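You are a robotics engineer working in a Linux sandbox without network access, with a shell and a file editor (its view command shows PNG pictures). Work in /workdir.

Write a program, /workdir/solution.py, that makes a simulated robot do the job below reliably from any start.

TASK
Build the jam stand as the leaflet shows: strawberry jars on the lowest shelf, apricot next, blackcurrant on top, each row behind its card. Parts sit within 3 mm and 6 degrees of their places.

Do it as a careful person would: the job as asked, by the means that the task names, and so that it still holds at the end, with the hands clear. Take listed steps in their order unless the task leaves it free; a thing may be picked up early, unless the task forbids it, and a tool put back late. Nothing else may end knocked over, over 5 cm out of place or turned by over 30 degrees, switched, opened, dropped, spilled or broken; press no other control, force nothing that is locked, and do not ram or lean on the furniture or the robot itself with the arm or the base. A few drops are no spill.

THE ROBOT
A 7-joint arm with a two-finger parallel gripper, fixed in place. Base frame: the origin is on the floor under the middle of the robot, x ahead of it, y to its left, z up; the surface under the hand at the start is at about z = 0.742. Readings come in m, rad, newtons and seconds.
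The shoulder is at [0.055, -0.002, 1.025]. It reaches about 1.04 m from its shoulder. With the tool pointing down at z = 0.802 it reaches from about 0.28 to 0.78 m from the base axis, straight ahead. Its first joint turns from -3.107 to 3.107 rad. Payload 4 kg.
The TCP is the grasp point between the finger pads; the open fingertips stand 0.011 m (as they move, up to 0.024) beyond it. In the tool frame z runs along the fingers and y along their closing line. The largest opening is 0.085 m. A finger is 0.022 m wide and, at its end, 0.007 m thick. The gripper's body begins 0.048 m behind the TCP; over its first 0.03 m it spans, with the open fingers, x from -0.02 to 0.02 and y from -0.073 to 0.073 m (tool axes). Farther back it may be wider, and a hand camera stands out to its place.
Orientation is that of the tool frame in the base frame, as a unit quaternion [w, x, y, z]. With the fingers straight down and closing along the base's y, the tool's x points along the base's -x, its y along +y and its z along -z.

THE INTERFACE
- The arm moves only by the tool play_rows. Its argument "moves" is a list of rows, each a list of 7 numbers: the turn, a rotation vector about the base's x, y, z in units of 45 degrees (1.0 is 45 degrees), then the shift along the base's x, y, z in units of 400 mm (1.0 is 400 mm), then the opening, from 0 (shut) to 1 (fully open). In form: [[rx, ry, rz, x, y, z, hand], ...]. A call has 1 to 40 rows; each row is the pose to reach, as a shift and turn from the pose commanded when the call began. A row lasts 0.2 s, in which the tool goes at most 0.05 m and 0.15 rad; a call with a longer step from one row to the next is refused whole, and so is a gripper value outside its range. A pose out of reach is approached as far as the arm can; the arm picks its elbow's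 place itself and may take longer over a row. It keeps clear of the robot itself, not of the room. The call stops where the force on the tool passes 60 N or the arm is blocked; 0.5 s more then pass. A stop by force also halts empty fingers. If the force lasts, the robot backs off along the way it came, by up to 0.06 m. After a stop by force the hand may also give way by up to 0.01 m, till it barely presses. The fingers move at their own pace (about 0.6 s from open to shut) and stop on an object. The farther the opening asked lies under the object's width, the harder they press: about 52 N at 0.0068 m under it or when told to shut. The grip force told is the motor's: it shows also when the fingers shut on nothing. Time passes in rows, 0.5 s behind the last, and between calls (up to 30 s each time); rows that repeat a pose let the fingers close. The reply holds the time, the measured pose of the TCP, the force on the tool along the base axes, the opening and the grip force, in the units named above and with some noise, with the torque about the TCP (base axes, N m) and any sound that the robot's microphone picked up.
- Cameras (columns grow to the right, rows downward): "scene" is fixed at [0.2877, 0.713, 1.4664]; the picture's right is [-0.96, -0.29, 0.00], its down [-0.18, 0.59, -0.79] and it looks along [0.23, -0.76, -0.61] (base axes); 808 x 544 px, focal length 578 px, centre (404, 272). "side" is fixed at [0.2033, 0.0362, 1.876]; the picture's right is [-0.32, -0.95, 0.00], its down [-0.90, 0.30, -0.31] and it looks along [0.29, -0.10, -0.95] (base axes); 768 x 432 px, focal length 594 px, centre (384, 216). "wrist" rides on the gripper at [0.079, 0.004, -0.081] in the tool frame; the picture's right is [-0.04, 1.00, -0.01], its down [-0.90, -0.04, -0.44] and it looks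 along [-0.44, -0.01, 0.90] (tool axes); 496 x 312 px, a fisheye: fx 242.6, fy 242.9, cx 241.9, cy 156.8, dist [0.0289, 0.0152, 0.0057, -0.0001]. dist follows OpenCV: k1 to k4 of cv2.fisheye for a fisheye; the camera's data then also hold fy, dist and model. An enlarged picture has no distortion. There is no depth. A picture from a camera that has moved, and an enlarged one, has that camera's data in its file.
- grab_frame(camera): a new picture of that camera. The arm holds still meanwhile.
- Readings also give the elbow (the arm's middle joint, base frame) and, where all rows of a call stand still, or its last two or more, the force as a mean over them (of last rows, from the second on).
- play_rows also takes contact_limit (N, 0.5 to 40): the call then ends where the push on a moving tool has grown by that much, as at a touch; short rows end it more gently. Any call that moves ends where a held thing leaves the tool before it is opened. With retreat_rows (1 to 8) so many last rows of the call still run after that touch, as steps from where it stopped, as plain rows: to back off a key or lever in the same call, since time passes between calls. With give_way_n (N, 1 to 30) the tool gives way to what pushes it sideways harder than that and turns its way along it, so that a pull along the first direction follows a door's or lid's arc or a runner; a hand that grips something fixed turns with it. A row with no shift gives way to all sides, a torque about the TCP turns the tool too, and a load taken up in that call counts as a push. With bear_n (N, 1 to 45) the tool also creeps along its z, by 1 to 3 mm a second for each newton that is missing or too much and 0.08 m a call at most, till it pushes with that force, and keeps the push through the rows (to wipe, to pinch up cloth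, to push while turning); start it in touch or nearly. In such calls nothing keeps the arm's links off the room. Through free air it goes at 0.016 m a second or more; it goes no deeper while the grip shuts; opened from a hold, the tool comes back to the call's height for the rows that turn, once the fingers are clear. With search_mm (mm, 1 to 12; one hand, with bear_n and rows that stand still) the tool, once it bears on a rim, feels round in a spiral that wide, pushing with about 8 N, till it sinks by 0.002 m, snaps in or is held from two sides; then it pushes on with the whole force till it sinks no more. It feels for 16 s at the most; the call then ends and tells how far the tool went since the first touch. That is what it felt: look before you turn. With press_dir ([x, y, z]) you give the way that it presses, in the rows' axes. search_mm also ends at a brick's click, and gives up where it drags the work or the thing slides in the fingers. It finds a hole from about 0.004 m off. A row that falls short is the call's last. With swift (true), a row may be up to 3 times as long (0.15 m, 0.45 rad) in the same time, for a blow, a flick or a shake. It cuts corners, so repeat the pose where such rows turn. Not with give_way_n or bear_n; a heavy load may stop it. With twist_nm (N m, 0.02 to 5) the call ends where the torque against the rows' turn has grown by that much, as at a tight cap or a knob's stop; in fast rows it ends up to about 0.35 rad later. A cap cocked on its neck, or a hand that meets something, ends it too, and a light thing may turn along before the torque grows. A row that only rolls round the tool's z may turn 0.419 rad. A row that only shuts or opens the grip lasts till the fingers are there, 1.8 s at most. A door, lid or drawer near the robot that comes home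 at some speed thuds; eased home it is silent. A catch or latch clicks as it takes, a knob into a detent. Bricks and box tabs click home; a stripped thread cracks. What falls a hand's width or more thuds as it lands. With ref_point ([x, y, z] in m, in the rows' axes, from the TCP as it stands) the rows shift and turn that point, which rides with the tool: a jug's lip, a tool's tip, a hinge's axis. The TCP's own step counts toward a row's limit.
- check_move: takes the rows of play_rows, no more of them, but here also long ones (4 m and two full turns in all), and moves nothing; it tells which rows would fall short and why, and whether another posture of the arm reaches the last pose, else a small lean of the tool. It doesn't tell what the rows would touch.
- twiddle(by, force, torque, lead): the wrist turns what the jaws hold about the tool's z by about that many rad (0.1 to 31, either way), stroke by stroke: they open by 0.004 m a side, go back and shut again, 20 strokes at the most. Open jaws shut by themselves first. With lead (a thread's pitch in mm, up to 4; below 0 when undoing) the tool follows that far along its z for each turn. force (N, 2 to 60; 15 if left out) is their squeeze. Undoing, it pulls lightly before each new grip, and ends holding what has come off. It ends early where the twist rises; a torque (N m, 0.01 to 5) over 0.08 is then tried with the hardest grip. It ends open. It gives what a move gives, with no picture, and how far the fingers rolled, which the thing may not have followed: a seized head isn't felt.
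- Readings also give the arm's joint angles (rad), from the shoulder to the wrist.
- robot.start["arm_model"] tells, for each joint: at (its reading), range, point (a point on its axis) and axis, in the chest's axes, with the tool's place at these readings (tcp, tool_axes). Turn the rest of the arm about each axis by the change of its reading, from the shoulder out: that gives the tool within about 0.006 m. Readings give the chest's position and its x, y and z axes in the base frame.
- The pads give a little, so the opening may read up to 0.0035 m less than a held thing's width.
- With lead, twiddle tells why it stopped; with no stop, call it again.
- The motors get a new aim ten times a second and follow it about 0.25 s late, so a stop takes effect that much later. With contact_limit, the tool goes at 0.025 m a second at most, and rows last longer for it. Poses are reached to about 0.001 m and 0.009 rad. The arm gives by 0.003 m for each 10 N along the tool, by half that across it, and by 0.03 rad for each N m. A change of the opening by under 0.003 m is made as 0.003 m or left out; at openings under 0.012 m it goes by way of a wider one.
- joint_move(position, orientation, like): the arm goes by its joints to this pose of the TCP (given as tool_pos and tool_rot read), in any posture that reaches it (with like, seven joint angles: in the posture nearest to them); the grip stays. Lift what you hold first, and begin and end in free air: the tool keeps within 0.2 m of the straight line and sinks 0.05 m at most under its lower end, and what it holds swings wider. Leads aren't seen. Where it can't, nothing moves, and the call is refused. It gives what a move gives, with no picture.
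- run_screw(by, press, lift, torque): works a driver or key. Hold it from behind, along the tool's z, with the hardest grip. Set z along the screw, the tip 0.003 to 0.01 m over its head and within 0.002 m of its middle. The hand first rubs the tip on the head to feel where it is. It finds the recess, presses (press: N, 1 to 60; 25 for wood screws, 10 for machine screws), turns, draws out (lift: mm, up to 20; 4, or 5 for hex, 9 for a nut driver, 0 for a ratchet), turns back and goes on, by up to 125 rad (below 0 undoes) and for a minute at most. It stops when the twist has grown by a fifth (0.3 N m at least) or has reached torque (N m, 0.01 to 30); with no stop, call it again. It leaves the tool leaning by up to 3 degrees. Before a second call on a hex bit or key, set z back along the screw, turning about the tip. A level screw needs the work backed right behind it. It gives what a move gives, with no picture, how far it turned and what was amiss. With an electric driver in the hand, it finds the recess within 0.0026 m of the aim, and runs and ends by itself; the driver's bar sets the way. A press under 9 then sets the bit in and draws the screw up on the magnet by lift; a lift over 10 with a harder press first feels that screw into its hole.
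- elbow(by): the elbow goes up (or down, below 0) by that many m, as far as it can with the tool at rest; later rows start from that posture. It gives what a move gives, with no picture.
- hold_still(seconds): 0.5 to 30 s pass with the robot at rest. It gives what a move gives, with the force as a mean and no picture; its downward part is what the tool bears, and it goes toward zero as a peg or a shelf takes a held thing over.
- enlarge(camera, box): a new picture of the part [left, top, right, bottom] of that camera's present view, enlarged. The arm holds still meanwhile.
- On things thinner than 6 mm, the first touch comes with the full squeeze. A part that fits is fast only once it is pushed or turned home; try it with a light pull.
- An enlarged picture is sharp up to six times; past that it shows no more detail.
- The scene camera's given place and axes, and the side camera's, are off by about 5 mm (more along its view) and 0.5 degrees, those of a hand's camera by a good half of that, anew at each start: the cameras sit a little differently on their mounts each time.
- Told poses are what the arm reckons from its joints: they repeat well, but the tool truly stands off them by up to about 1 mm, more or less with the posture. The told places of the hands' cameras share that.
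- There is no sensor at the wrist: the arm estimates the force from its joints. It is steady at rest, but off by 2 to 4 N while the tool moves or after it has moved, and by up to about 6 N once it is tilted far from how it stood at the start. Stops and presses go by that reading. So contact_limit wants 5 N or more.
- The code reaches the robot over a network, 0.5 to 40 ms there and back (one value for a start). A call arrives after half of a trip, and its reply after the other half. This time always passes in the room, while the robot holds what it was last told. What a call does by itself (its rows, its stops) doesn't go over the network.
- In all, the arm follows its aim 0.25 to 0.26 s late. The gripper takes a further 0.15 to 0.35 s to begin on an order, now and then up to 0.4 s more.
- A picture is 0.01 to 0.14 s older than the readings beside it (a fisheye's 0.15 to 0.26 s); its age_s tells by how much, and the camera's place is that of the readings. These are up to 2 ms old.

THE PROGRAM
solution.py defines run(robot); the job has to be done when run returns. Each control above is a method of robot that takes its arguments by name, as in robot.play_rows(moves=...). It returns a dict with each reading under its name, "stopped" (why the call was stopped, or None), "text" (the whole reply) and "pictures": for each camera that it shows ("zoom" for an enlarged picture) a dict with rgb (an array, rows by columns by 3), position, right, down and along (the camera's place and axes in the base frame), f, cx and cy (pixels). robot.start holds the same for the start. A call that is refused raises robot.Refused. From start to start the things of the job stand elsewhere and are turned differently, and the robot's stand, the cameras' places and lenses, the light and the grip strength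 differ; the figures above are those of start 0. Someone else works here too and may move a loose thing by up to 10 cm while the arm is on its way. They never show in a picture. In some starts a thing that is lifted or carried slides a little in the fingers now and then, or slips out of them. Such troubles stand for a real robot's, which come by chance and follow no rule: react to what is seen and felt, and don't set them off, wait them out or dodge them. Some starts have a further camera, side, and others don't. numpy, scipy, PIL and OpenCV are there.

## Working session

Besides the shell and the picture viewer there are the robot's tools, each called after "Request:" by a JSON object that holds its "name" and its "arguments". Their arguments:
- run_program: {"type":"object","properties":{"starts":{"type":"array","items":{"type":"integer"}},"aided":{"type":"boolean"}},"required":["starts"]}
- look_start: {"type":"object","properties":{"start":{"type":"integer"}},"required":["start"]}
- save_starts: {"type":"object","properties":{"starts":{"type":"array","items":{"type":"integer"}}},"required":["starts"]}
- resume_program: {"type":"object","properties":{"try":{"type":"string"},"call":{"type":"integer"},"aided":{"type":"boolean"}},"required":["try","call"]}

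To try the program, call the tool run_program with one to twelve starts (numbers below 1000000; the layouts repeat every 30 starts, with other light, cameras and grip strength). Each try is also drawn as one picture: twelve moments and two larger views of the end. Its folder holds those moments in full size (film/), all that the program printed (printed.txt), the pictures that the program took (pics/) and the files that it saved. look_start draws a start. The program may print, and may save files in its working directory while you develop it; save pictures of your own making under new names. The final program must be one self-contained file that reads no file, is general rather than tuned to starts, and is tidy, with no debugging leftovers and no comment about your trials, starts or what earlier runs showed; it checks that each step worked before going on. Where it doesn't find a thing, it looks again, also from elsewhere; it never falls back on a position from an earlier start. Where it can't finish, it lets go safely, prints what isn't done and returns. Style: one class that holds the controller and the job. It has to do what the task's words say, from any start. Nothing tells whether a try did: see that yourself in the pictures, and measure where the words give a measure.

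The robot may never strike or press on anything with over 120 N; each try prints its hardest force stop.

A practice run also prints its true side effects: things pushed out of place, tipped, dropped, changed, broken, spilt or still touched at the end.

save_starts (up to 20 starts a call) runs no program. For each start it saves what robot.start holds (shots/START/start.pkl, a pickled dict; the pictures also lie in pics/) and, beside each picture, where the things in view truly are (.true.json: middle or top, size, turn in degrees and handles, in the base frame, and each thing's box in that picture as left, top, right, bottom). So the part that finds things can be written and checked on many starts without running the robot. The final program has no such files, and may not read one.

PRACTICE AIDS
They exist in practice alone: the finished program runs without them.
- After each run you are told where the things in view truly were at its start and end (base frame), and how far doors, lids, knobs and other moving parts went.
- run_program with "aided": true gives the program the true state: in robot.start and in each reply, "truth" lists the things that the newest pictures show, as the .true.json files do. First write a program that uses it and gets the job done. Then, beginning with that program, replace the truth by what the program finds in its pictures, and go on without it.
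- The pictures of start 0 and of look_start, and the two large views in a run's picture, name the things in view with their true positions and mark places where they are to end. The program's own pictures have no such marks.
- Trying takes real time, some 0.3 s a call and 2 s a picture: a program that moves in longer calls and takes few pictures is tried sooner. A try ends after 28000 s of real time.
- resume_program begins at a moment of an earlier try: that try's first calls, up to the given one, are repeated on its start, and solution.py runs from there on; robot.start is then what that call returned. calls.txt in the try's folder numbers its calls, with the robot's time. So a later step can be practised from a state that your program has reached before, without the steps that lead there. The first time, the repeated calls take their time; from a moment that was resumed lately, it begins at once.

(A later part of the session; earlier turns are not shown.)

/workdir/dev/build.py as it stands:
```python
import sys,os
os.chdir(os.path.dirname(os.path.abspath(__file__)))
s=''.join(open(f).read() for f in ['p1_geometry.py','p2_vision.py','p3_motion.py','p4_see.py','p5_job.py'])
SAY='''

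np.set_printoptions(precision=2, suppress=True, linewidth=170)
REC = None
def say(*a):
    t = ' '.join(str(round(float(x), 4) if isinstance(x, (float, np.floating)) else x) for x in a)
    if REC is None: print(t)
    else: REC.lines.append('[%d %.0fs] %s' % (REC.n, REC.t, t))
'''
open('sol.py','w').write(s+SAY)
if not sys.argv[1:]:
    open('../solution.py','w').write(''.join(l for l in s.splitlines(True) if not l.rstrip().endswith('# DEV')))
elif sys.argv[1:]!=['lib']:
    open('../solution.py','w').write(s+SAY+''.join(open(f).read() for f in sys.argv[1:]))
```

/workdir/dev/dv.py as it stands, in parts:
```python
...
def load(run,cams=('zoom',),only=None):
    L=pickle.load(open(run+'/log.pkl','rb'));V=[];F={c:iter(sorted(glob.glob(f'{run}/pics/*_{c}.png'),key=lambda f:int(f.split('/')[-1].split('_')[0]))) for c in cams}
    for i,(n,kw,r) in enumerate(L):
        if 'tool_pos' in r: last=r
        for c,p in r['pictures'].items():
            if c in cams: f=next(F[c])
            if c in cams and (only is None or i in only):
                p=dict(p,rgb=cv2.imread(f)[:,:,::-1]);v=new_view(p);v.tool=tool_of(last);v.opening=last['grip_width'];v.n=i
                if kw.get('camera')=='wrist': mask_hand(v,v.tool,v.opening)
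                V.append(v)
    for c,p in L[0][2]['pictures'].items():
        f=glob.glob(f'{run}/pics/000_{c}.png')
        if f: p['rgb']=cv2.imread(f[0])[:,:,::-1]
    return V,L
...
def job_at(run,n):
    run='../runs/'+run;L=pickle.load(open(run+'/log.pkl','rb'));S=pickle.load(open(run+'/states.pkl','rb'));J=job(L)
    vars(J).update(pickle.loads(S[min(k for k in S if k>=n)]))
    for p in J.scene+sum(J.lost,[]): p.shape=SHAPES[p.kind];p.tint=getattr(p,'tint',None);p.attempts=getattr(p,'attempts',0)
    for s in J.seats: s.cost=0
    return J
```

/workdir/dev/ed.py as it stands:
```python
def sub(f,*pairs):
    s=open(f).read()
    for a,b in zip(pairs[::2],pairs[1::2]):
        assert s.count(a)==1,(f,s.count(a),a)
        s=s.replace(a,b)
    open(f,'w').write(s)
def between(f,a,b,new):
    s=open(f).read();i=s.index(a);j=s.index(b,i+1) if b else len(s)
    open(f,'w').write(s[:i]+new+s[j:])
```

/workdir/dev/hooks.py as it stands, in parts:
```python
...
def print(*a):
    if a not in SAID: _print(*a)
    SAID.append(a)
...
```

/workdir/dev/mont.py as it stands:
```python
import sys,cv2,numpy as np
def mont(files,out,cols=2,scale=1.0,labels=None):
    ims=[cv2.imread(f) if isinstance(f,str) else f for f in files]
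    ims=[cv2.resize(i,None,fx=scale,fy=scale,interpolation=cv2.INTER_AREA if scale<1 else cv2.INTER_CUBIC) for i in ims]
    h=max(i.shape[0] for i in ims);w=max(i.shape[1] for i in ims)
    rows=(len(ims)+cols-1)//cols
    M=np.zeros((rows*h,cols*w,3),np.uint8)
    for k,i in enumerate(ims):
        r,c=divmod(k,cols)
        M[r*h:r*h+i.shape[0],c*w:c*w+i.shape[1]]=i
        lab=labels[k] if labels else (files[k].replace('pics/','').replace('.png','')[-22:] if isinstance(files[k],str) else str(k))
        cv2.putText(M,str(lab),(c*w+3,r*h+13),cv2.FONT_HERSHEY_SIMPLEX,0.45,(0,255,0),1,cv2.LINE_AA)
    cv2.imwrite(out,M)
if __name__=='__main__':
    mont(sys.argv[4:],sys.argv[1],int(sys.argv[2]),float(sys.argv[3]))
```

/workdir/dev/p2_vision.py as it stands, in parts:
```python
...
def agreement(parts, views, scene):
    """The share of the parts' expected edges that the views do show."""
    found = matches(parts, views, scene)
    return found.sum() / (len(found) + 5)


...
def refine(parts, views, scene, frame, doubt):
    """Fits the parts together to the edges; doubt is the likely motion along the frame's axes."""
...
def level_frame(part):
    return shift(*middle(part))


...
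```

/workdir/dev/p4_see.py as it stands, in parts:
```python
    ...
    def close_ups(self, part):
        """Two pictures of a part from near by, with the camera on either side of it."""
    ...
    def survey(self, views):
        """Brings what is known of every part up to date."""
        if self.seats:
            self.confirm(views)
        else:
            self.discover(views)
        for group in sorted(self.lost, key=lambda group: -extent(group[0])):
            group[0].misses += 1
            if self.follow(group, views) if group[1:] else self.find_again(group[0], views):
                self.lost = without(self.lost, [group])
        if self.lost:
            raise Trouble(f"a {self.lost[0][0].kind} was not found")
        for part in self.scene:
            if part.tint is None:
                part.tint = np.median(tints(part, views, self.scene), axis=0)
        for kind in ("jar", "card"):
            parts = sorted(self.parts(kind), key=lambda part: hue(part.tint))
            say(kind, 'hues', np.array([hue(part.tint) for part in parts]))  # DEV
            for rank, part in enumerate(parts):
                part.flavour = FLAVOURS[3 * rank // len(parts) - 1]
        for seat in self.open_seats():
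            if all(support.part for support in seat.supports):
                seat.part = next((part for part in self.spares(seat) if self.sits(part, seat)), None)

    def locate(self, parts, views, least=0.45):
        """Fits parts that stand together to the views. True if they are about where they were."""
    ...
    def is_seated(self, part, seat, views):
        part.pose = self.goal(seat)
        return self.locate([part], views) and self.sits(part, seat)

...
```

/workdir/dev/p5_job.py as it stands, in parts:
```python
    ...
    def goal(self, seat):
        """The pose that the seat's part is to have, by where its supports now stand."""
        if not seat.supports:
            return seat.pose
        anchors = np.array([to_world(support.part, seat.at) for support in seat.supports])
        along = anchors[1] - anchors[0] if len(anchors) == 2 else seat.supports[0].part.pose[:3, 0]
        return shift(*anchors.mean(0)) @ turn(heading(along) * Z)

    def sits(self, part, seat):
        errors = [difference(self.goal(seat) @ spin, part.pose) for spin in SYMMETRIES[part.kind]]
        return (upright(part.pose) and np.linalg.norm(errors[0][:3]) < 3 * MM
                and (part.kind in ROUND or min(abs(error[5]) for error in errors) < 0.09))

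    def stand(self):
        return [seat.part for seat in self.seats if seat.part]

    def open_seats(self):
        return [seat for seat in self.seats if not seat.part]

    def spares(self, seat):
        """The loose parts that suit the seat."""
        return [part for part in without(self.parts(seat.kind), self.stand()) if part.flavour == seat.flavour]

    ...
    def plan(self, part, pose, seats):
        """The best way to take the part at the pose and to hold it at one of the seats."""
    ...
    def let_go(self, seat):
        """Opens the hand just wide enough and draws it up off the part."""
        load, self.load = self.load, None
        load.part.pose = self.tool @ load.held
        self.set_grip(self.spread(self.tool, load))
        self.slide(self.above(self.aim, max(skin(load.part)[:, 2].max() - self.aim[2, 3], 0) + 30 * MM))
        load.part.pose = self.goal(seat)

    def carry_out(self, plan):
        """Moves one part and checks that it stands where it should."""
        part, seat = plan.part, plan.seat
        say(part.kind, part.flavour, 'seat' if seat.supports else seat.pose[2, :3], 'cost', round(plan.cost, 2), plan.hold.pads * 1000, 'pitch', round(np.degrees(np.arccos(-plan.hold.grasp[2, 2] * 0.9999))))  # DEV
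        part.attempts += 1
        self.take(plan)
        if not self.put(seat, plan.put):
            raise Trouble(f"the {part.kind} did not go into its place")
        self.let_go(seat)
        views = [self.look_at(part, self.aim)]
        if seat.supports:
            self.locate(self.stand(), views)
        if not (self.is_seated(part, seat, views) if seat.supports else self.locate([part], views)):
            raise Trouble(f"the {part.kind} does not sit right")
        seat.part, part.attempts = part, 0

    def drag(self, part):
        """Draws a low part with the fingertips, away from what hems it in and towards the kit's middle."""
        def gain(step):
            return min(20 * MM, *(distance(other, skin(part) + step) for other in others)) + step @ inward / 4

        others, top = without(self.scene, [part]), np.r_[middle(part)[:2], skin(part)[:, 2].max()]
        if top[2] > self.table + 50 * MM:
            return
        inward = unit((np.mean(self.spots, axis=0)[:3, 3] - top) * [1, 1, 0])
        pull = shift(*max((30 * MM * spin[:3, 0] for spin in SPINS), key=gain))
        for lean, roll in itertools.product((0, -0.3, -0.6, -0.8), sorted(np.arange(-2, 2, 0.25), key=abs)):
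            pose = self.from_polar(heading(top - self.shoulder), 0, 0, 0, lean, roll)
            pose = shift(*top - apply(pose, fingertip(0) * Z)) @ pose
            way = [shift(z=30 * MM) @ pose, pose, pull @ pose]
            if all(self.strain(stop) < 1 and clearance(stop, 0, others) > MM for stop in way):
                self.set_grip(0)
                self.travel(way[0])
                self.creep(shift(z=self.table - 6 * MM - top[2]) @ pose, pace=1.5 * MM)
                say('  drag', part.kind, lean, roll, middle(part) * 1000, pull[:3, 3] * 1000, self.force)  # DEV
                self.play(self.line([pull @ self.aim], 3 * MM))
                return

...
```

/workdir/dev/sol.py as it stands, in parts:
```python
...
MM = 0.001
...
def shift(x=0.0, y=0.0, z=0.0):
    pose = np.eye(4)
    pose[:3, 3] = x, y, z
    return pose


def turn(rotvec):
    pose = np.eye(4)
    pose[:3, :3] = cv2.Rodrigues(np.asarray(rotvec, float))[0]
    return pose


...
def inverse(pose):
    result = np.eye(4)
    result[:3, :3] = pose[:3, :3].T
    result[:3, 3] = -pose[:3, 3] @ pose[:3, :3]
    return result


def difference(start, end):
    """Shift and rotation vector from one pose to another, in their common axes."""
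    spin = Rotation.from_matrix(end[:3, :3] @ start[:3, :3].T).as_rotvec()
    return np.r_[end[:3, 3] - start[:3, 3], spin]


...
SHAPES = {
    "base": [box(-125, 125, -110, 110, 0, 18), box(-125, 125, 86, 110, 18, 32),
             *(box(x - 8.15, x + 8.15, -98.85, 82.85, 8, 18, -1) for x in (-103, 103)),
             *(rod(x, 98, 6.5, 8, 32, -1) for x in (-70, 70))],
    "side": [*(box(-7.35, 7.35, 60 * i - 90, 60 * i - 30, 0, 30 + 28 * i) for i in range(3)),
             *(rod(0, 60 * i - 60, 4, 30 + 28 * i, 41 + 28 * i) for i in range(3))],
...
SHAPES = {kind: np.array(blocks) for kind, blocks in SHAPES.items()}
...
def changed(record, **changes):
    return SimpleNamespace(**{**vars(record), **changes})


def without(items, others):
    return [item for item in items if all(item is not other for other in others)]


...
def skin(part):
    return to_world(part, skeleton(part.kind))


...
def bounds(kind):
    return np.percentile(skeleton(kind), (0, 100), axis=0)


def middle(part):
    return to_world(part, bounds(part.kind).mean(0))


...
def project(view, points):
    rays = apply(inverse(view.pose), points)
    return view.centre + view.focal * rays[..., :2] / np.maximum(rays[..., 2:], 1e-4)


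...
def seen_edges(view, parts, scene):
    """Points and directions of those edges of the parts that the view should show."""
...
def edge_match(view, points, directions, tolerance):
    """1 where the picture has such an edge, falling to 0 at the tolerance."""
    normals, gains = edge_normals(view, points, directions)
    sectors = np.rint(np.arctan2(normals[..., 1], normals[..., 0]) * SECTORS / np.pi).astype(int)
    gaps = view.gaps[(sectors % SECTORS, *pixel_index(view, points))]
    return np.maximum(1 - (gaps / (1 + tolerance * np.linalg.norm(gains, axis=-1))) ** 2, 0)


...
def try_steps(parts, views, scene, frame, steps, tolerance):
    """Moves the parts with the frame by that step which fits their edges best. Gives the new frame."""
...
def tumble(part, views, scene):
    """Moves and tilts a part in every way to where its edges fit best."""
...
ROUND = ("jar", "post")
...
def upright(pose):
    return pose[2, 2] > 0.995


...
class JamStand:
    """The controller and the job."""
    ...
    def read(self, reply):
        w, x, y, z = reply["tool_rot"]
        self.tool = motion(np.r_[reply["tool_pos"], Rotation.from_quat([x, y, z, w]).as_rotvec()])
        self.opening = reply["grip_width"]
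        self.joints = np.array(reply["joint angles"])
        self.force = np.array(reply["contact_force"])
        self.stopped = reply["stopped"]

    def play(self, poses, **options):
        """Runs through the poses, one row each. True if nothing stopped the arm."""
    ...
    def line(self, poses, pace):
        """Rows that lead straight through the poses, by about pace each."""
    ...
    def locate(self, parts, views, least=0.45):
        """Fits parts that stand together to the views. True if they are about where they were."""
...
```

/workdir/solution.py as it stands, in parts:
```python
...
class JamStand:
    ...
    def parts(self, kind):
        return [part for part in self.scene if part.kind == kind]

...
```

View /workdir/dev/a.png

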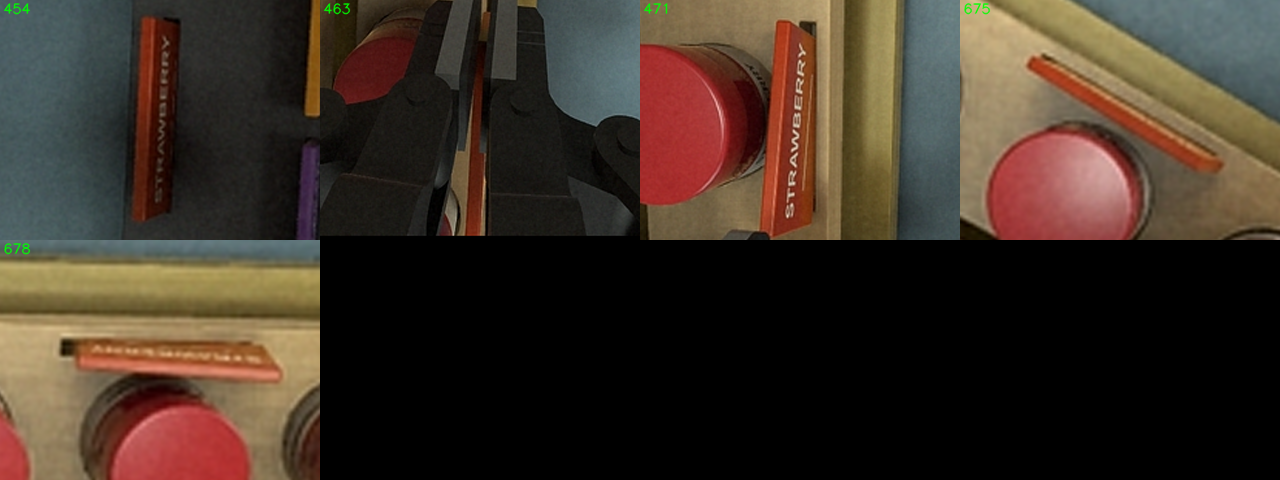

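```bash
cd /workdir/dev; export OMP_NUM_THREADS=1 OPENBLAS_NUM_THREADS=1; cat o2.txt; for f in tumble level_frame agreement matches; do sed -n "/^def $f(/,/^\$/p" p2_vision.py; done
cat > ps0.py <<'E'
# collects every view taken just after a part was set in
from dv import *
import os
sol.say=lambda *a:None
out=[]
for d in sorted(glob.glob('../runs/0[123]*')):
    run=d.split('/')[-1]
    if run<'016' or not os.path.exists(d+'/states.pkl'): continue
    S=pickle.load(open(d+'/states.pkl','rb'));L=pickle.load(open(d+'/log.pkl','rb'));C={}
    for n in sorted(S):
        J=JamStand.__new__(JamStand);vars(J).update(pickle.loads(S[n]))
        if J.load or not J.seats: continue
        for p in J.scene: p.shape=SHAPES[p.kind]
        for s in J.open_seats():
            if s.kind not in ROUND and all(q.part for q in s.supports):
                for p in J.spares(s):
                    if np.allclose(p.pose,J.goal(s),atol=1e-9) and not any(0<n-m<30 and C[m][1].kind==s.kind and np.allclose(C[m][2].pose,p.pose) for m in C): C[n]=(J,s,p)
    if C:
        V,_=load(d,only=list(C))
        for v in V: out.append((run,v.n,*C[v.n]))
pickle.dump(out,open('ps.pkl','wb'));print(len(out))
E
python3 ps0.py
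cat > ps1.py <<'E'
from dv import *
sol.say=lambda *a:None
D=pickle.load(open('ps.pkl','rb'));R={}
for run,g in itertools.groupby(D,key=lambda d:d[0]):
    g=list(g);V,_=load('../runs/'+run,only=[d[1] for d in g])
    for v,(run,n,J,seat,part) in zip(V,g):
        v.pose=v.told@J.mount;views=[v];J.locate(J.stand(),views);part.pose=J.goal(seat)
        if not (J.locate([part],views) and J.sits(part,seat)): continue
        others=without(J.scene,[part]);a=agreement([part],views,others)
        sizes=part.size*np.ptp(bounds(part.kind),axis=0)[:2];rock=(Y,X)[sizes.argmax()]*seat.depth/sizes.max();b=[]
        for side in (-1,1,0):
            guess=changed(part,pose=J.goal(seat)@shift(z=seat.depth/(1+abs(side)))@turn(side*rock))
            refine([guess],views,others,level_frame(guess),[2*MM,2*MM,MM,.01,.01,.01])
            b.append(agreement([guess],views,others))
        R.setdefault(part.kind,[]).append((round(max(b[:2])-a,2),round(b[2]-a,2),round(a,2),run,n))
for k,r in R.items():
    r.sort(reverse=True);A=np.array([x[:3] for x in r])
    print(k,len(r),'pct',np.percentile(A,[0,5,50,95,100],axis=0).T.round(2).tolist());print('   ',*['%.2f/%.2f/%.2f %s %d;'%x for x in r[:6]])
E
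timeout 500 python3 ps1.py
```

```text
def tumble(part, views, scene):
    """Moves and tilts a part in every way to where its edges fit best."""
    chance = np.random.default_rng(0)
    for reach in np.geomspace(10 * MM, 2 * MM, 7):
        steps = chance.normal(size=(400, 6)) * reach * np.repeat([0.5, 0.7 / extent(part)], 3)
        try_steps([part], views, scene, level_frame(part), np.r_[steps, 0 * steps[:1]], reach / 2)
    refine([part], views, scene, level_frame(part), [5 * MM] * 3 + [0.1] * 3)

def level_frame(part):
    return shift(*middle(part))

def agreement(parts, views, scene):
    """The share of the parts' expected edges that the views do show."""
    found = matches(parts, views, scene)
    return found.sum() / (len(found) + 5)

def matches(parts, views, scene):
    """For each edge point of the parts that a view should show, whether it does."""
    return np.concatenate([[], *(edge_match(view, *seen_edges(view, parts, scene), MM) for view in views)])
Traceback (most recent call last):
  File "/workdir/dev/ps0.py", line 19, in <module>
    V,_=load(d,only=list(C))
        ~~~~^^^^^^^^^^^^^^^^
  File "/workdir/dev/dv.py", line 12, in load
    if c in cams: f=next(F[c])
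                    ~~~~^^^^^^
StopIteration
Traceback (most recent call last):
  File "/workdir/dev/ps1.py", line 3, in <module>
    D=pickle.load(open('ps.pkl','rb'));R={}
                  ~~~~^^^^^^^^^^^^^^^
FileNotFoundError: [Errno 2] No such file or directory: 'ps.pkl'
```

```bash
cd /workdir/dev; export OMP_NUM_THREADS=1 OPENBLAS_NUM_THREADS=1; python3 - <<'E'
from ed import *
sub('dv.py','f=next(F[c])','f=next(F[c],None)','if c in cams and (only','if c in cams and f and (only')
E
python3 ps0.py && timeout 500 python3 ps1.py; cat o2.txt
```

```text
228
side 60 pct [[-0.65, -0.24, -0.17, -0.08, -0.05], [-0.45, -0.39, -0.25, -0.16, -0.12], [0.69, 0.76, 0.82, 0.86, 0.89]]
    -0.05/-0.12/0.85 020_start43 48; -0.06/-0.12/0.82 031_start6 68; -0.06/-0.18/0.88 020_start43 71; -0.08/-0.16/0.82 016_start16 48; -0.08/-0.17/0.82 027_start57 47; -0.09/-0.20/0.82 027_start58 69;
shelf 84 pct [[-0.49, -0.39, -0.3, -0.21, -0.19], [-0.66, -0.62, -0.54, -0.43, -0.36], [0.81, 0.83, 0.88, 0.9, 0.92]]
    -0.19/-0.43/0.82 016_start26 94; -0.20/-0.37/0.82 016_start16 93; -0.20/-0.42/0.88 031_start6 169; -0.20/-0.50/0.89 021_start51 152; -0.21/-0.36/0.86 026_start56 317; -0.21/-0.45/0.87 026_start56 297;
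card 67 pct [[-0.44, -0.43, -0.31, -0.14, 0.08], [-0.39, -0.35, -0.2, -0.11, -0.1], [0.73, 0.77, 0.84, 0.89, 0.91]]
    0.08/-0.16/0.78 031_start6 446; -0.09/-0.10/0.73 020_start47 506; -0.12/-0.10/0.77 031_start3 471; -0.14/-0.29/0.80 022_start50 581; -0.15/-0.38/0.81 026_start56 580; -0.16/-0.34/0.78 022_start50 556;
sign 17 pct [[-0.3, -0.29, -0.21, -0.12, -0.11], [-0.76, -0.71, -0.47, -0.38, -0.36], [0.83, 0.85, 0.9, 0.92, 0.93]]
    -0.11/-0.52/0.83 027_start57 719; -0.12/-0.36/0.88 030_start116 347; -0.17/-0.47/0.90 020_start43 603; -0.19/-0.40/0.85 016_start26 473; -0.19/-0.70/0.91 016_start18 478; -0.20/-0.47/0.92 031_start6 607;
```

```bash
cd /workdir/dev; export OMP_NUM_THREADS=1 OPENBLAS_NUM_THREADS=1; cat o2.txt; grep -E "^\[4[2-4][0-9] " ../runs/031_start6/trace.txt | grep -E "card|gauge|poke" | tail -6 | cut -c1-130
cat > ps2.py <<'E'
from dv import *
sol.say=lambda *a:None
D=pickle.load(open('ps.pkl','rb'));ims=[];lab=[]
def crop(v,p,sc,c3,r=.05):
    c=project(v,c3);k=160/(v.focal*r/((c3-v.pose[:3,3])@v.pose[:3,2]));M=np.array([[k,0,160-k*c[0]],[0,k,130-k*c[1]]])
    im=cv2.warpAffine(v.rgb[:,:,::-1].copy(),M,(320,260),flags=cv2.INTER_CUBIC)
    if p:
        P,Dr=seen_edges(v,[p],sc);m=edge_match(v,P,Dr,MM)
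        for q,mm in zip(project(v,P),m): cv2.circle(im,tuple(int(a) for a in M@[*q,1]),1,(0,255,0) if mm>.5 else (255,255,0),-1)
    return im
for run,n,J,seat,part in D:
    if (run,n) in (('031_start3',471),('031_start6',446)):
        (v,),_=load('../runs/'+run,only=[n]);v.pose=v.told@J.mount;views=[v];J.locate(J.stand(),views);part.pose=G=J.goal(seat);c3=middle(part)
        J.locate([part],views);others=without(J.scene,[part]);gs=[None,part]
        sizes=part.size*np.ptp(bounds(part.kind),axis=0)[:2];rock=(Y,X)[sizes.argmax()]*seat.depth/sizes.max()
        for side in (-1,1):
            g=changed(part,pose=G@shift(z=seat.depth/2)@turn(side*rock));tumble(g,views,others);gs.append(g)
        for g in gs:
            ims.append(crop(v,g,others,c3));lab.append(run if not g else '%.2f'%agreement([g],views,others))
            if g: print(run,lab[-1],difference(np.eye(4),inverse(G)@g.pose)*1000)
mont(ims,'a.png',4,1,lab)
E
python3 ps2.py
```

```text
card 3333s luS uS lS luS dX(r0.78 rack) luS moodX(r0.78 rack) oodluS oodX(r0.64 rack) uS uS
[426 830s]   locate card 1 0.87 [-0.56  0.66 -6.93]
[436 854s]   gauge 0.47 0.83 [ -0.94  -0.01   4.65   2.31 -16.75  -4.73]
[441 862s]   poke (0.0, 0.0) err [-0.35 -0.29 -0.48  3.02  0.77  2.63]
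[446 867s]   locate card 1 0.78 [ 0.33 -0.15  1.95]
[446 867s] card blackcurrant seat cost 12.54 [-29.67   0.    28.71] pitch 10
[449 889s]   locate card 1 0.88 [-0.23  1.13 -6.96]
031_start3 0.77 [  0.022   1.717  -0.     -0.     -0.    -75.489]
031_start3 0.84 [  -0.7     -8.963    9.18   294.013 -396.974  -61.002]
031_start3 0.91 [ -5.901   0.167   3.632 -17.462 208.963   3.264]
031_start6 0.78 [-0.083 -0.357 -0.    -0.     0.     1.975]
031_start6 0.87 [ -2.521   0.9     5.671  64.234 -63.278  16.446]
031_start6 0.86 [ -1.281   2.544   0.669 111.148  36.762  23.187]
```

View /workdir/dev/a.png

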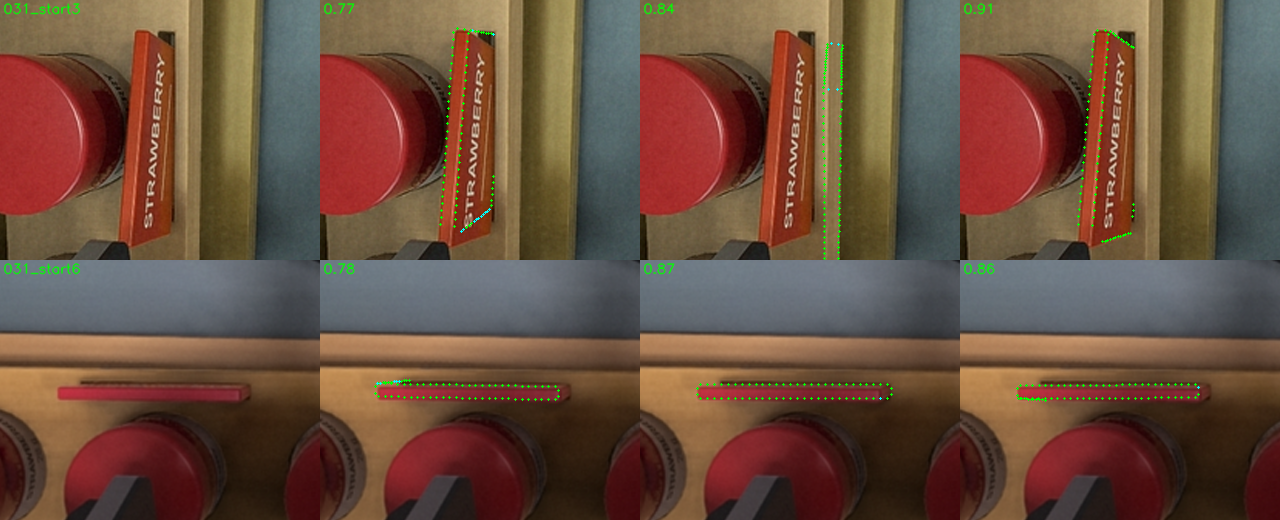

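```bash
cd /workdir/dev; export OMP_NUM_THREADS=1 OPENBLAS_NUM_THREADS=1; python3 - <<'E'
from ed import *
sub('p4_see.py','''        part.pose = self.goal(seat)
        return self.locate([part], views) and self.sits(part, seat)
''','''        """Whether the part shows in its place, and better so than with either end up on the seat's rim."""
        part.pose = self.goal(seat)
        if not (self.locate([part], views) and self.sits(part, seat)):
            return False
        if part.kind not in ROUND:
            guesses = [part, *(self.perched(part, seat, end, views) for end in (-1, 1))]
            scores = [agreement([guess], views, without(self.scene, [part])) for guess in guesses]
            say('  perch', part.kind, len(views), np.array(scores))  # DEV
            part.pose = guesses[np.argmax(scores)].pose
        return self.sits(part, seat)

    def perched(self, part, seat, end, views):
        """The part as it fits the views best with that end resting on the seat's rim."""
        sizes = part.size * np.ptp(bounds(part.kind), axis=0)[:2]
        along, guess = end * (X, Y)[sizes.argmax()], changed(part, pose=self.goal(seat))
        steps = [np.r_[along * over + seat.depth / 2 * Z, np.cross(along, Z) * seat.depth / (sizes.max() - over)]
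                 for over in np.arange(11) * MM]
        others = without(self.scene, [part])
        try_steps([guess], views, others, guess.pose, steps, 1.2 * MM)
        refine([guess], views, others, level_frame(guess), [MM, MM, 0, 0.005, 0.005, 0.005])
        return guess
''',
'''                seat.part = next((part for part in self.spares(seat) if self.sits(part, seat)), None)
''','''                seat.part = next((part for part in self.spares(seat) if self.sits(part, seat)
                                  and self.is_seated(part, seat, self.close_ups(part))), None)
''')
sub('p5_job.py','''            self.locate(self.stand(), views)
        if not (self.is_seated(part, seat, views) if seat.supports else self.locate([part], views)):
''','''            self.locate(self.stand(), views)
            done = self.is_seated(part, seat, views) or self.is_seated(part, seat, views + self.close_ups(part))
        else:
            done = self.locate([part], views)
        if not done:
''',
'''        if top[2] > self.table + 50 * MM:''','''        if top[2] > self.table + 50 * MM or skin(part)[:, 2].min() > self.table + 3 * MM:''',
'''self.play(self.line([pull @ self.aim], 3 * MM))''','''pressed = shift(z=-3 * MM) @ self.aim
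                self.play(self.line([pressed, pull @ pressed, pull @ self.aim], 2 * MM))''',
'''"""Draws a low part with the fingertips, away from what hems it in and towards the kit's middle."""''',
'''"""Draws a low part over the table with the fingertips, inward and away from what hems it in."""''')
E
python3 build.py lib
cat > ps1.py <<'E'
from dv import *
LAST=[];sol.say=lambda *a:LAST.append(a)
D=pickle.load(open('ps.pkl','rb'));R={}
for run,g in itertools.groupby(D,key=lambda d:d[0]):
    g=list(g);V,_=load('../runs/'+run,only=[d[1] for d in g])
    for v,(run,n,J,seat,part) in zip(V,g):
        v.pose=v.told@J.mount;J.locate(J.stand(),[v]);ok=J.is_seated(part,seat,[v])
        if LAST[-1][0]=='  perch': s=LAST[-1][3];R.setdefault(part.kind,[]).append((max(s[1:])-s[0],ok,run,n))
for k,r in R.items():
    r.sort(reverse=True);print(k,len(r),'median %.2f'%np.median([x[0] for x in r]),*['%.2f %s %s %d;'%x for x in r[:5]])
E
timeout 500 python3 ps1.py
cat > mkres.py <<'E'
# makes res.py: a hook that restores the logged memory of a run at a call
from dv import *
import base64,zlib
run,n=sys.argv[1],int(sys.argv[2]);J=job_at(run,n);st=pickle.load(open(f'../runs/{run}/log.pkl','rb'))[0][2]
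S={k:x for k,x in vars(J).items() if k in('table','size','mount','scene','seats','spots','mishap')}
blob=base64.b64encode(zlib.compress(pickle.dumps((st,S)))).decode()
t=open('res116.py').read().split('"');t[1]=blob;open('res.py','w').write('"'.join(t))
E
python3 mkres.py 031_start3 471
cat > drop5.py <<'E'

# ======================= development: drop chosen kinds, drag them once they lie, and take close-ups of all that is set in
COUNTS = {'card': 3, 'post': 2, 'sign': 1}
_choose, _carry = JamStand.choose, JamStand.carry_out
DRAGGED = set()
def choose(self):
    for p in self.spares(self.open_seats()[0]):
        if p.misses and not upright(p.pose) and p.kind not in DRAGGED:
            DRAGGED.add(p.kind); return None
    return _choose(self)
def carry(self, plan):
    _carry(self, plan)
    if plan.seat.supports and plan.part.kind not in ROUND:
        pose = plan.part.pose; self.is_seated(plan.part, plan.seat, self.close_ups(plan.part)); plan.part.pose = pose
JamStand.choose, JamStand.carry_out = choose, carry
E
python3 build.py hooks.py res.py
```

```text
side 60 median -0.13 -0.01 True 020_start43 48; -0.05 True 031_start6 68; -0.05 True 027_start57 47; -0.05 True 016_start16 48; -0.06 True 020_start43 71;
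shelf 84 median -0.33 -0.19 True 026_start56 317; -0.21 True 031_start6 169; -0.23 True 016_start16 93; -0.23 True 021_start51 152; -0.25 True 016_start26 117;
card 67 median -0.29 0.14 False 020_start47 506; 0.13 False 031_start3 471; 0.04 False 031_start6 446; -0.14 True 022_start50 581; -0.16 True 022_start52 563;
sign 17 median -0.21 -0.08 True 016_start26 473; -0.10 True 027_start57 719; -0.11 True 030_start116 347; -0.12 True 029_start116 366; -0.17 True 031_start6 607;
```

Request:
{"name": "resume_program", "arguments": {"try": "031_start3", "call": 471}}

```text
start 3: the program ran to its end; ended at 1323 s after 237 calls; force stops 0; side effects: none; picture: runs/032_start3/film.png
truly, at the start (base frame, m): jam stand base middle [0.497, 0.185, 0.756], turned -57.0 degrees; stepped side middle [0.316, 0.083, 0.792], turned -148.0 degrees; sign post middle [0.717, 0.074, 0.835], turned -163.0 degrees; stepped side middle [0.361, 0.112, 0.792], turned -143.0 degrees; sign post middle [0.748, 0.031, 0.835], turned 165.0 degrees; jar shelf middle [0.2, 0.296, 0.746], turned -60.0 degrees; flavour card middle [0.823, -0.033, 0.766], turned -54.0 degrees; strawberry jam jar middle [0.547, -0.097, 0.76], turned -60.0 degrees; strawberry jam jar middle [0.705, -0.095, 0.76], turned -10.0 degrees; strawberry jam jar middle [0.633, -0.049, 0.76], turned -70.0 degrees; jar shelf middle [0.252, 0.382, 0.746], turned -54.0 degrees; flavour card middle [0.805, -0.089, 0.766], turned -54.0 degrees; apricot jam jar middle [0.458, -0.076, 0.76], turned -39.0 degrees; apricot jam jar middle [0.665, -0.222, 0.76], turned -48.0 degrees; apricot jam jar middle [0.571, -0.196, 0.76], turned 157.0 degrees; jar shelf middle [0.346, 0.438, 0.746], turned -45.0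 degrees
truly, at the end (base frame, m): jam stand base middle [0.497, 0.185, 0.756], turned -57.0 degrees; stepped side middle [0.55, 0.088, 0.8], turned -57.0 degrees; sign post middle [0.627, 0.179, 0.839], turned -146.0 degrees; stepped side middle [0.43, 0.274, 0.8], turned -57.0 degrees; sign post middle [0.545, 0.305, 0.839], turned 77.0 degrees; jar shelf middle [0.436, 0.145, 0.787], turned -57.0 degrees; flavour card middle [0.415, 0.131, 0.799], turned -57.0 degrees; strawberry jam jar middle [0.477, 0.092, 0.806], turned -40.0 degrees; strawberry jam jar middle [0.405, 0.205, 0.806], turned 22.0 degrees; strawberry jam jar middle [0.44, 0.148, 0.806], turned -52.0 degrees; jar shelf middle [0.545, 0.215, 0.847], turned -57.0 degrees; flavour card middle [0.47, 0.167, 0.829], turned -58.0 degrees; apricot jam jar middle [0.531, 0.128, 0.836], turned 2.0 degrees; apricot jam jar middle [0.46, 0.241, 0.836], turned 5.0 degrees; apricot jam jar middle [0.495, 0.184, 0.836], turned -170.0 degrees; jar shelf middle [0.49, 0.181, 0.817], turned -57.0 degrees
The jam stand is built.
real 531 cpu 78
```

```bash
cd /workdir/dev; export OMP_NUM_THREADS=1 OPENBLAS_NUM_THREADS=1; grep -E "perch| cost " ../runs/032_start3/trace.txt | cut -c1-70 | paste - - | head -12
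sed -i "s/(('031_start3',471),('031_start6',446))/(('020_start47',506),)/" ps2.py; python3 ps2.py; grep -E "^\[(49[0-9]|50[0-6]) " ../runs/020_start47/trace.txt | grep -E "card|gauge|poke" | cut -c1-110
python3 - <<'E'
s=open('drop5.py').read()
open('drop5.py','w').write(s+'''
_dice = dice
def dice(self):
    _dice(self); SLIDE.clear()
''')
E
python3 build.py hooks.py drop.py drop5.py
```

```text
[39 996s]   perch card 2 [0.82 0.9  0.86]	[39 996s] card strawberry seat cost 4.01 [-33.17   0.    28.89] pitch 
[65 1034s]   perch card 1 [0.86 0.63 0.58]	[65 1034s] card apricot seat cost 9.7 [33.17  0.   32.1 ] pitch 20
[88 1081s]   perch card 1 [0.88 0.54 0.52]	[88 1081s] card blackcurrant seat cost 11.09 [-33.17   0.    32.1 ] pi
[112 1127s]   perch card 1 [0.86 0.58 0.59]	[112 1127s] post None seat cost 2.25 [  0.     0.   141.26] pitch 10
[166 1217s] post None seat cost 1.39 [  0.     0.   141.26] pitch 1	[190 1253s] sign None seat cost 3.31 [ 0.   0.  32.1] pitch 20
[213 1292s]   perch sign 1 [0.91 0.44 0.46]	[237 1323s]   perch sign 8 [0.88 0.4  0.49]
[237 1323s]   perch card 8 [0.82 0.57 0.48]	[237 1323s]   perch card 8 [0.8  0.54 0.47]
[237 1323s]   perch card 8 [0.8  0.63 0.59]	
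020_start47 0.73 [-0.633 -0.37   0.     0.    -0.    28.753]
020_start47 0.87 [  1.494  11.461   2.402 332.359 -53.932 -78.057]
020_start47 0.80 [   1.453    5.841    5.657  273.135  -20.275 -182.942]
[498 837s]   gauge 0.73 0.8 [ 4.47  0.25  4.88  0.09 83.74 -4.13]
[501 842s]   poke (0.0, 0.0) err [-0.44  0.29  4.55  0.55 -1.92  0.85]
[506 847s]   locate card 1 0.73 [-0.44  0.62 29.25]
```

View /workdir/dev/a.png

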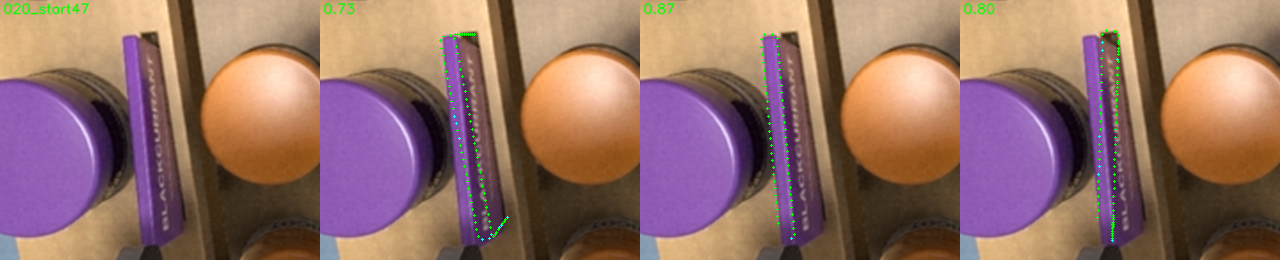

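Request:
{"name": "run_program", "arguments": {"starts": [1,43,8]}}

```text
start 1: the program ran to its end; ended at 1438 s after 789 calls; force stops 0; side effects: js card0 was dropped, not set down; picture: runs/033_start1/film.png
truly, at the start (base frame, m): jam stand base middle [0.563, 0.038, 0.765], turned -85.0 degrees; stepped side middle [0.315, -0.014, 0.8], turned 176.0 degrees; sign post middle [0.572, -0.155, 0.843], turned -31.0 degrees; stepped side middle [0.398, -0.028, 0.8], turned -162.0 degrees; sign post middle [0.594, -0.203, 0.843], turned -70.0 degrees; jar shelf middle [0.337, 0.278, 0.756], turned -92.0 degrees; flavour card middle [0.655, -0.277, 0.775], turned 115.0 degrees; strawberry jam jar middle [0.414, -0.193, 0.769], turned -104.0 degrees; strawberry jam jar middle [0.486, -0.144, 0.769], turned -63.0 degrees; strawberry jam jar middle [0.404, -0.254, 0.769], turned -109.0 degrees; jar shelf middle [0.433, 0.311, 0.756], turned -92.0 degrees; flavour card middle [0.599, -0.267, 0.775], turned 115.0 degrees; apricot jam jar middle [0.414, -0.334, 0.769], turned -75.0 degrees; apricot jam jar middle [0.322, -0.174, 0.769], turned -115.0 degrees; apricot jam jar middle [0.498, -0.209, 0.769], turned -164.0 degrees; jar shelf middle [0.518, 0.312, 0.756], turned -89.0 degrees
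truly, at the end (base frame, m): jam stand base middle [0.563, 0.038, 0.765], turned -85.0 degrees; stepped side middle [0.564, -0.071, 0.809], turned -85.0 degrees; sign post middle [0.571, -0.156, 0.843], turned -31.0 degrees; stepped side middle [0.545, 0.145, 0.809], turned -85.0 degrees; sign post middle [0.594, -0.203, 0.843], turned -70.0 degrees; jar shelf middle [0.492, 0.031, 0.796], turned -85.0 degrees; flavour card middle [0.578, -0.11, 0.75], turned 7.0 degrees; strawberry jam jar middle [0.493, 0.097, 0.815], turned -67.0 degrees; strawberry jam jar middle [0.504, -0.033, 0.815], turned -102.0 degrees; strawberry jam jar middle [0.498, 0.032, 0.815], turned -29.0 degrees; jar shelf middle [0.555, 0.037, 0.825], turned -85.0 degrees; flavour card middle [0.531, 0.035, 0.837], turned -85.0 degrees; apricot jam jar middle [0.561, 0.037, 0.844], turned -25.0 degrees; apricot jam jar middle [0.567, -0.027, 0.844], turned -77.0 degrees; apricot jam jar middle [0.555, 0.104, 0.844], turned -130.0 degrees; jar shelf middle [0.617, 0.042, 0.855], turned -85.0 degrees
Looking again: the card is not in the hand as it should be.
Looking again: the hand could not get round the card.
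Looking again: a card was not found.
Not done: strawberry card, post, post, sign
real 1673 cpu 422

start 43: the program ran to its end; ended at 2047 s after 995 calls; force stops 0; side effects: js post1 on the floor; picture: runs/033_start43/film.png
truly, at the start (base frame, m): jam stand base middle [0.535, -0.073, 0.751], turned 82.0 degrees; stepped side middle [0.3, -0.026, 0.782], turned 160.0 degrees; sign post middle [0.648, -0.236, 0.821], turned 132.0 degrees; stepped side middle [0.368, -0.024, 0.782], turned 137.0 degrees; sign post middle [0.655, -0.282, 0.821], turned 13.0 degrees; jar shelf middle [0.374, 0.286, 0.743], turned -96.0 degrees; flavour card middle [0.654, -0.398, 0.76], turned 100.0 degrees; strawberry jam jar middle [0.366, -0.21, 0.755], turned -119.0 degrees; strawberry jam jar middle [0.349, -0.38, 0.755], turned -75.0 degrees; strawberry jam jar middle [0.446, -0.314, 0.755], turned -94.0 degrees; jar shelf middle [0.456, 0.283, 0.743], turned -99.0 degrees; flavour card middle [0.69, -0.361, 0.76], turned 100.0 degrees; apricot jam jar middle [0.272, -0.306, 0.755], turned -88.0 degrees; apricot jam jar middle [0.456, -0.251, 0.755], turned -117.0 degrees; apricot jam jar middle [0.42, -0.39, 0.755], turned -87.0 degrees; jar shelf middle [0.569, 0.223, 0.743], turned -91.0 degrees
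truly, at the end (base frame, m): jam stand base middle [0.535, -0.073, 0.751], turned 82.0 degrees; stepped side middle [0.557, 0.022, 0.79], turned 82.0 degrees; sign post middle [0.435, -0.124, 0.823], turned 69.0 degrees; stepped side middle [0.529, -0.169, 0.79], turned 82.0 degrees; sign post middle [-0.051, 0.486, 0.002], turned -128.0 degrees; jar shelf middle [0.488, -0.065, 0.831], turned 82.0 degrees; flavour card middle [0.62, -0.084, 0.789], turned 82.0 degrees; strawberry jam jar middle [0.602, -0.023, 0.795], turned -99.0 degrees; strawberry jam jar middle [0.594, -0.08, 0.795], turned -42.0 degrees; strawberry jam jar middle [0.586, -0.138, 0.795], turned -57.0 degrees; jar shelf middle [0.543, -0.073, 0.805], turned 81.0 degrees; flavour card middle [0.565, -0.076, 0.815], turned 81.0 degrees; apricot jam jar middle [0.547, -0.014, 0.821], turned -26.0 degrees; apricot jam jar middle [0.53, -0.129, 0.821], turned -64.0 degrees; apricot jam jar middle [0.539, -0.072, 0.821], turned -53.0 degrees; jar shelf middle [0.599, -0.082, 0.778], turned 82.0 degrees
Looking again: the card is not in the hand as it should be.
Looking again: the post is not in the hand as it should be.
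Looking again: a post was not found.
Not done: post, sign
real 2510 cpu 835

start 8: the program ran to its end; ended at 2027 s after 911 calls; force stops 0; side effects: none; picture: runs/033_start8/film.png
truly, at the start (base frame, m): jam stand base middle [0.587, -0.182, 0.746], turned -4.0 degrees; stepped side middle [0.316, -0.075, 0.779], turned 179.0 degrees; sign post middle [0.562, -0.355, 0.82], turned -180.0 degrees; stepped side middle [0.372, -0.127, 0.779], turned 169.0 degrees; sign post middle [0.563, -0.405, 0.82], turned -41.0 degrees; jar shelf middle [0.382, 0.155, 0.737], turned 80.0 degrees; flavour card middle [0.542, -0.526, 0.755], turned 91.0 degrees; strawberry jam jar middle [0.316, -0.344, 0.75], turned -114.0 degrees; strawberry jam jar middle [0.32, -0.461, 0.75], turned -62.0 degrees; strawberry jam jar middle [0.451, -0.392, 0.75], turned -102.0 degrees; jar shelf middle [0.479, 0.174, 0.737], turned -96.0 degrees; flavour card middle [0.585, -0.494, 0.755], turned 91.0 degrees; apricot jam jar middle [0.261, -0.425, 0.75], turned 47.0 degrees; apricot jam jar middle [0.407, -0.301, 0.75], turned -104.0 degrees; apricot jam jar middle [0.272, -0.23, 0.75], turned -116.0 degrees; jar shelf middle [0.561, 0.188, 0.737], turned -92.0 degrees
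truly, at the end (base frame, m): jam stand base middle [0.587, -0.182, 0.746], turned -4.0 degrees; stepped side middle [0.484, -0.182, 0.787], turned -4.0 degrees; sign post middle [0.562, -0.355, 0.82], turned -179.0 degrees; stepped side middle [0.689, -0.198, 0.787], turned -4.0 degrees; sign post middle [0.563, -0.405, 0.82], turned -41.0 degrees; jar shelf middle [0.587, -0.19, 0.803], turned -4.0 degrees; flavour card middle [0.581, -0.271, 0.786], turned -5.0 degrees; strawberry jam jar middle [0.522, -0.238, 0.793], turned -92.0 degrees; strawberry jam jar middle [0.645, -0.249, 0.793], turned -26.0 degrees; strawberry jam jar middle [0.584, -0.244, 0.793], turned -79.0 degrees; jar shelf middle [0.583, -0.249, 0.775], turned -5.0 degrees; flavour card middle [0.586, -0.212, 0.814], turned 176.0 degrees; apricot jam jar middle [0.527, -0.18, 0.821], turned 41.0 degrees; apricot jam jar middle [0.588, -0.183, 0.821], turned -87.0 degrees; apricot jam jar middle [0.65, -0.189, 0.821], turned -105.0 degrees; jar shelf middle [0.592, -0.13, 0.831], turned -5.0 degrees
Looking again: the card is not in the hand as it should be.
Looking again: a card was not found.
Looking again: the fingers met something beside the card.
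Looking again: the hand could not get round the card.
Not done: blackcurrant card, post, post, sign
real 2691 cpu 1056
```

```bash
cd /workdir/dev; export OMP_NUM_THREADS=1 OPENBLAS_NUM_THREADS=1; python3 build.py; cp ../solution.py final_d.py; for r in 033_start1 033_start8; do grep -E "DROP|search|drag|TROUBLE|\] card [sab]" ../runs/$r/trace.txt | cut -c1-150 | head -$([ $r = 033_start1 ] && echo 11 || echo 19); echo; done; cat ../runs/033_*/trace.txt | grep "perch .* 2 \[" | tr -d '[]' | awk '{m=($7>$8?$7:$8)-$6; printf "%s %.2f; ", $4, m}'; echo
cat > cv2_.py <<'E'
from dv import *
sol.say=lambda *a:None
ims=[];lab=[]
for run,c3 in (('033_start1',np.array([.578,-.11,.75])),('033_start8',None)):
    T=open(f'../runs/{run}/trace.txt').read().splitlines();n0=[int(l.split()[0][1:]) for l in T if 'DROP' in l][0]
    if c3 is None:
        n=[int(l.split()[0][1:]) for l in T if 'fingers met' in l][0];J=job_at(run,n-8);c3=middle([p for p in J.parts('card') if p.misses][0]);print(c3);n0=n-45
    V,L=load('../runs/'+run,only=range(n0,n0+90));C=[]
    for v in V:
        c=project(v,c3);d=(c3-v.pose[:3,3])@v.pose[:3,2];k=128/(v.focal*.09/d)
        if 0<d<.33 and 30<c[0]<v.rgb.shape[1]-30 and 30<c[1]<v.rgb.shape[0]-30 and v.free[int(c[1]),int(c[0])]: C.append((cv2.warpAffine(v.rgb[:,:,::-1].copy(),np.array([[k,0,128-k*c[0]],[0,k,110-k*c[1]]]),(256,220),flags=cv2.INTER_CUBIC),run[9:]+' '+str(v.n)))
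    for i in np.linspace(0,len(C)-1,5).round().astype(int): ims.append(C[i][0]);lab.append(C[i][1])
mont(ims,'a.png',5,1,lab)
E
python3 cv2_.py
```

```text
[359 555s] card strawberry seat cost 3.9 [32.53  0.   31.49] pitch 1
[369 587s] DROP card 0.52 [ 604.7 -156.6  994.6]
[372 593s] TROUBLE the card is not in the hand as it should be
[400 628s] search card 8 (np.float64(0.49), 31, [290.0, -382.0, 784.0], [-0.89, -0.16, -0.42]) (np.float64(0.42), 14, [291.0, -482.0, 777.0], [-0.94, 
[406 668s] search card 2 (np.float64(0.38), 16, [248.0, -318.0, 778.0], [-1.0, -0.0, 0.0]) (np.float64(0.41), 8, [248.0, -318.0, 779.0], [-0.99, -0.02
[413 686s] search card 2 (np.float64(0.56), 5, [281.0, -503.0, 762.0], [0.01, -0.14, 0.99]) (np.float64(0.34), 4, [255.0, -506.0, 751.0], [-0.0, 1.0, 
[419 702s] search card 2 (np.float64(0.44), 13, [614.0, -208.0, 901.0], [1.0, 0.02, 0.02])
[419 702s] TROUBLE the hand could not get round the card
[444 740s] search card 8
[450 779s] search card 2
[450 779s] TROUBLE a card was not found

[360 562s] card strawberry seat cost 9.54 [-30.88   0.    29.88] pitch 1
[386 623s] card blackcurrant seat cost 6.46 [-30.88   0.    29.88] pitch 1
[396 651s] DROP card 0.03 [ 541.5 -490.7  834.2]
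[399 658s] TROUBLE the card is not in the hand as it should be
[427 696s] search card 8
[433 738s] search card 2
[433 738s] TROUBLE a card was not found
[458 778s] search card 8 (np.float64(0.49), 36, [258.0, 75.0, 759.0], [-1.0, 0.0, -0.0]) (np.float64(0.39), 2, [823.0, -16.0, 759.0], [1.0, 0.0, 0.0])
[464 819s] search card 2 (np.float64(0.48), 42, [249.0, 86.0, 759.0], [1.0, 0.0, 0.0]) (np.float64(0.48), 42, [250.0, 86.0, 759.0], [-1.0, -0.0, 0.0])
[470 836s] search card 2 (np.float64(0.62), 24, [838.0, -5.0, 753.0], [-0.28, -0.5, 0.82]) (np.float64(0.66), 12, [838.0, 8.0, 756.0], [-0.81, -0.5, 0
[470 836s] card blackcurrant seat cost 8.51 [30.88  0.   26.9 ] pitch 19
[479 872s] TROUBLE the fingers met something beside the card
[504 904s] search card 8
[510 944s] search card 2
[510 944s] TROUBLE a card was not found
[537 990s] search card 8 (np.float64(0.59), 25, [723.0, 1.0, 745.0], [0.07, 0.56, 0.82])
[543 1030s] search card 2 (np.float64(0.66), 20, [752.0, -15.0, 753.0], [0.15, 0.31, 0.94]) (np.float64(0.65), 16, [737.0, -3.0, 745.0], [0.02, -0.32,
[543 1030s] card blackcurrant seat cost 12.76 [28.89  0.   29.88] pitch 19
[551 1070s] TROUBLE the card is not in the hand as it should be

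side -0.13; side -0.10; shelf -0.14; shelf -0.13; shelf -0.14; card -0.14; card -0.02; side -0.17; side -0.12; shelf -0.12; shelf -0.11; shelf -0.10; card -0.07; card -0.06; card -0.07; side -0.05; side -0.04; shelf -0.19; shelf -0.22; shelf -0.21; card -0.28; card -0.34; 
[ 0.838 -0.005  0.753]
```

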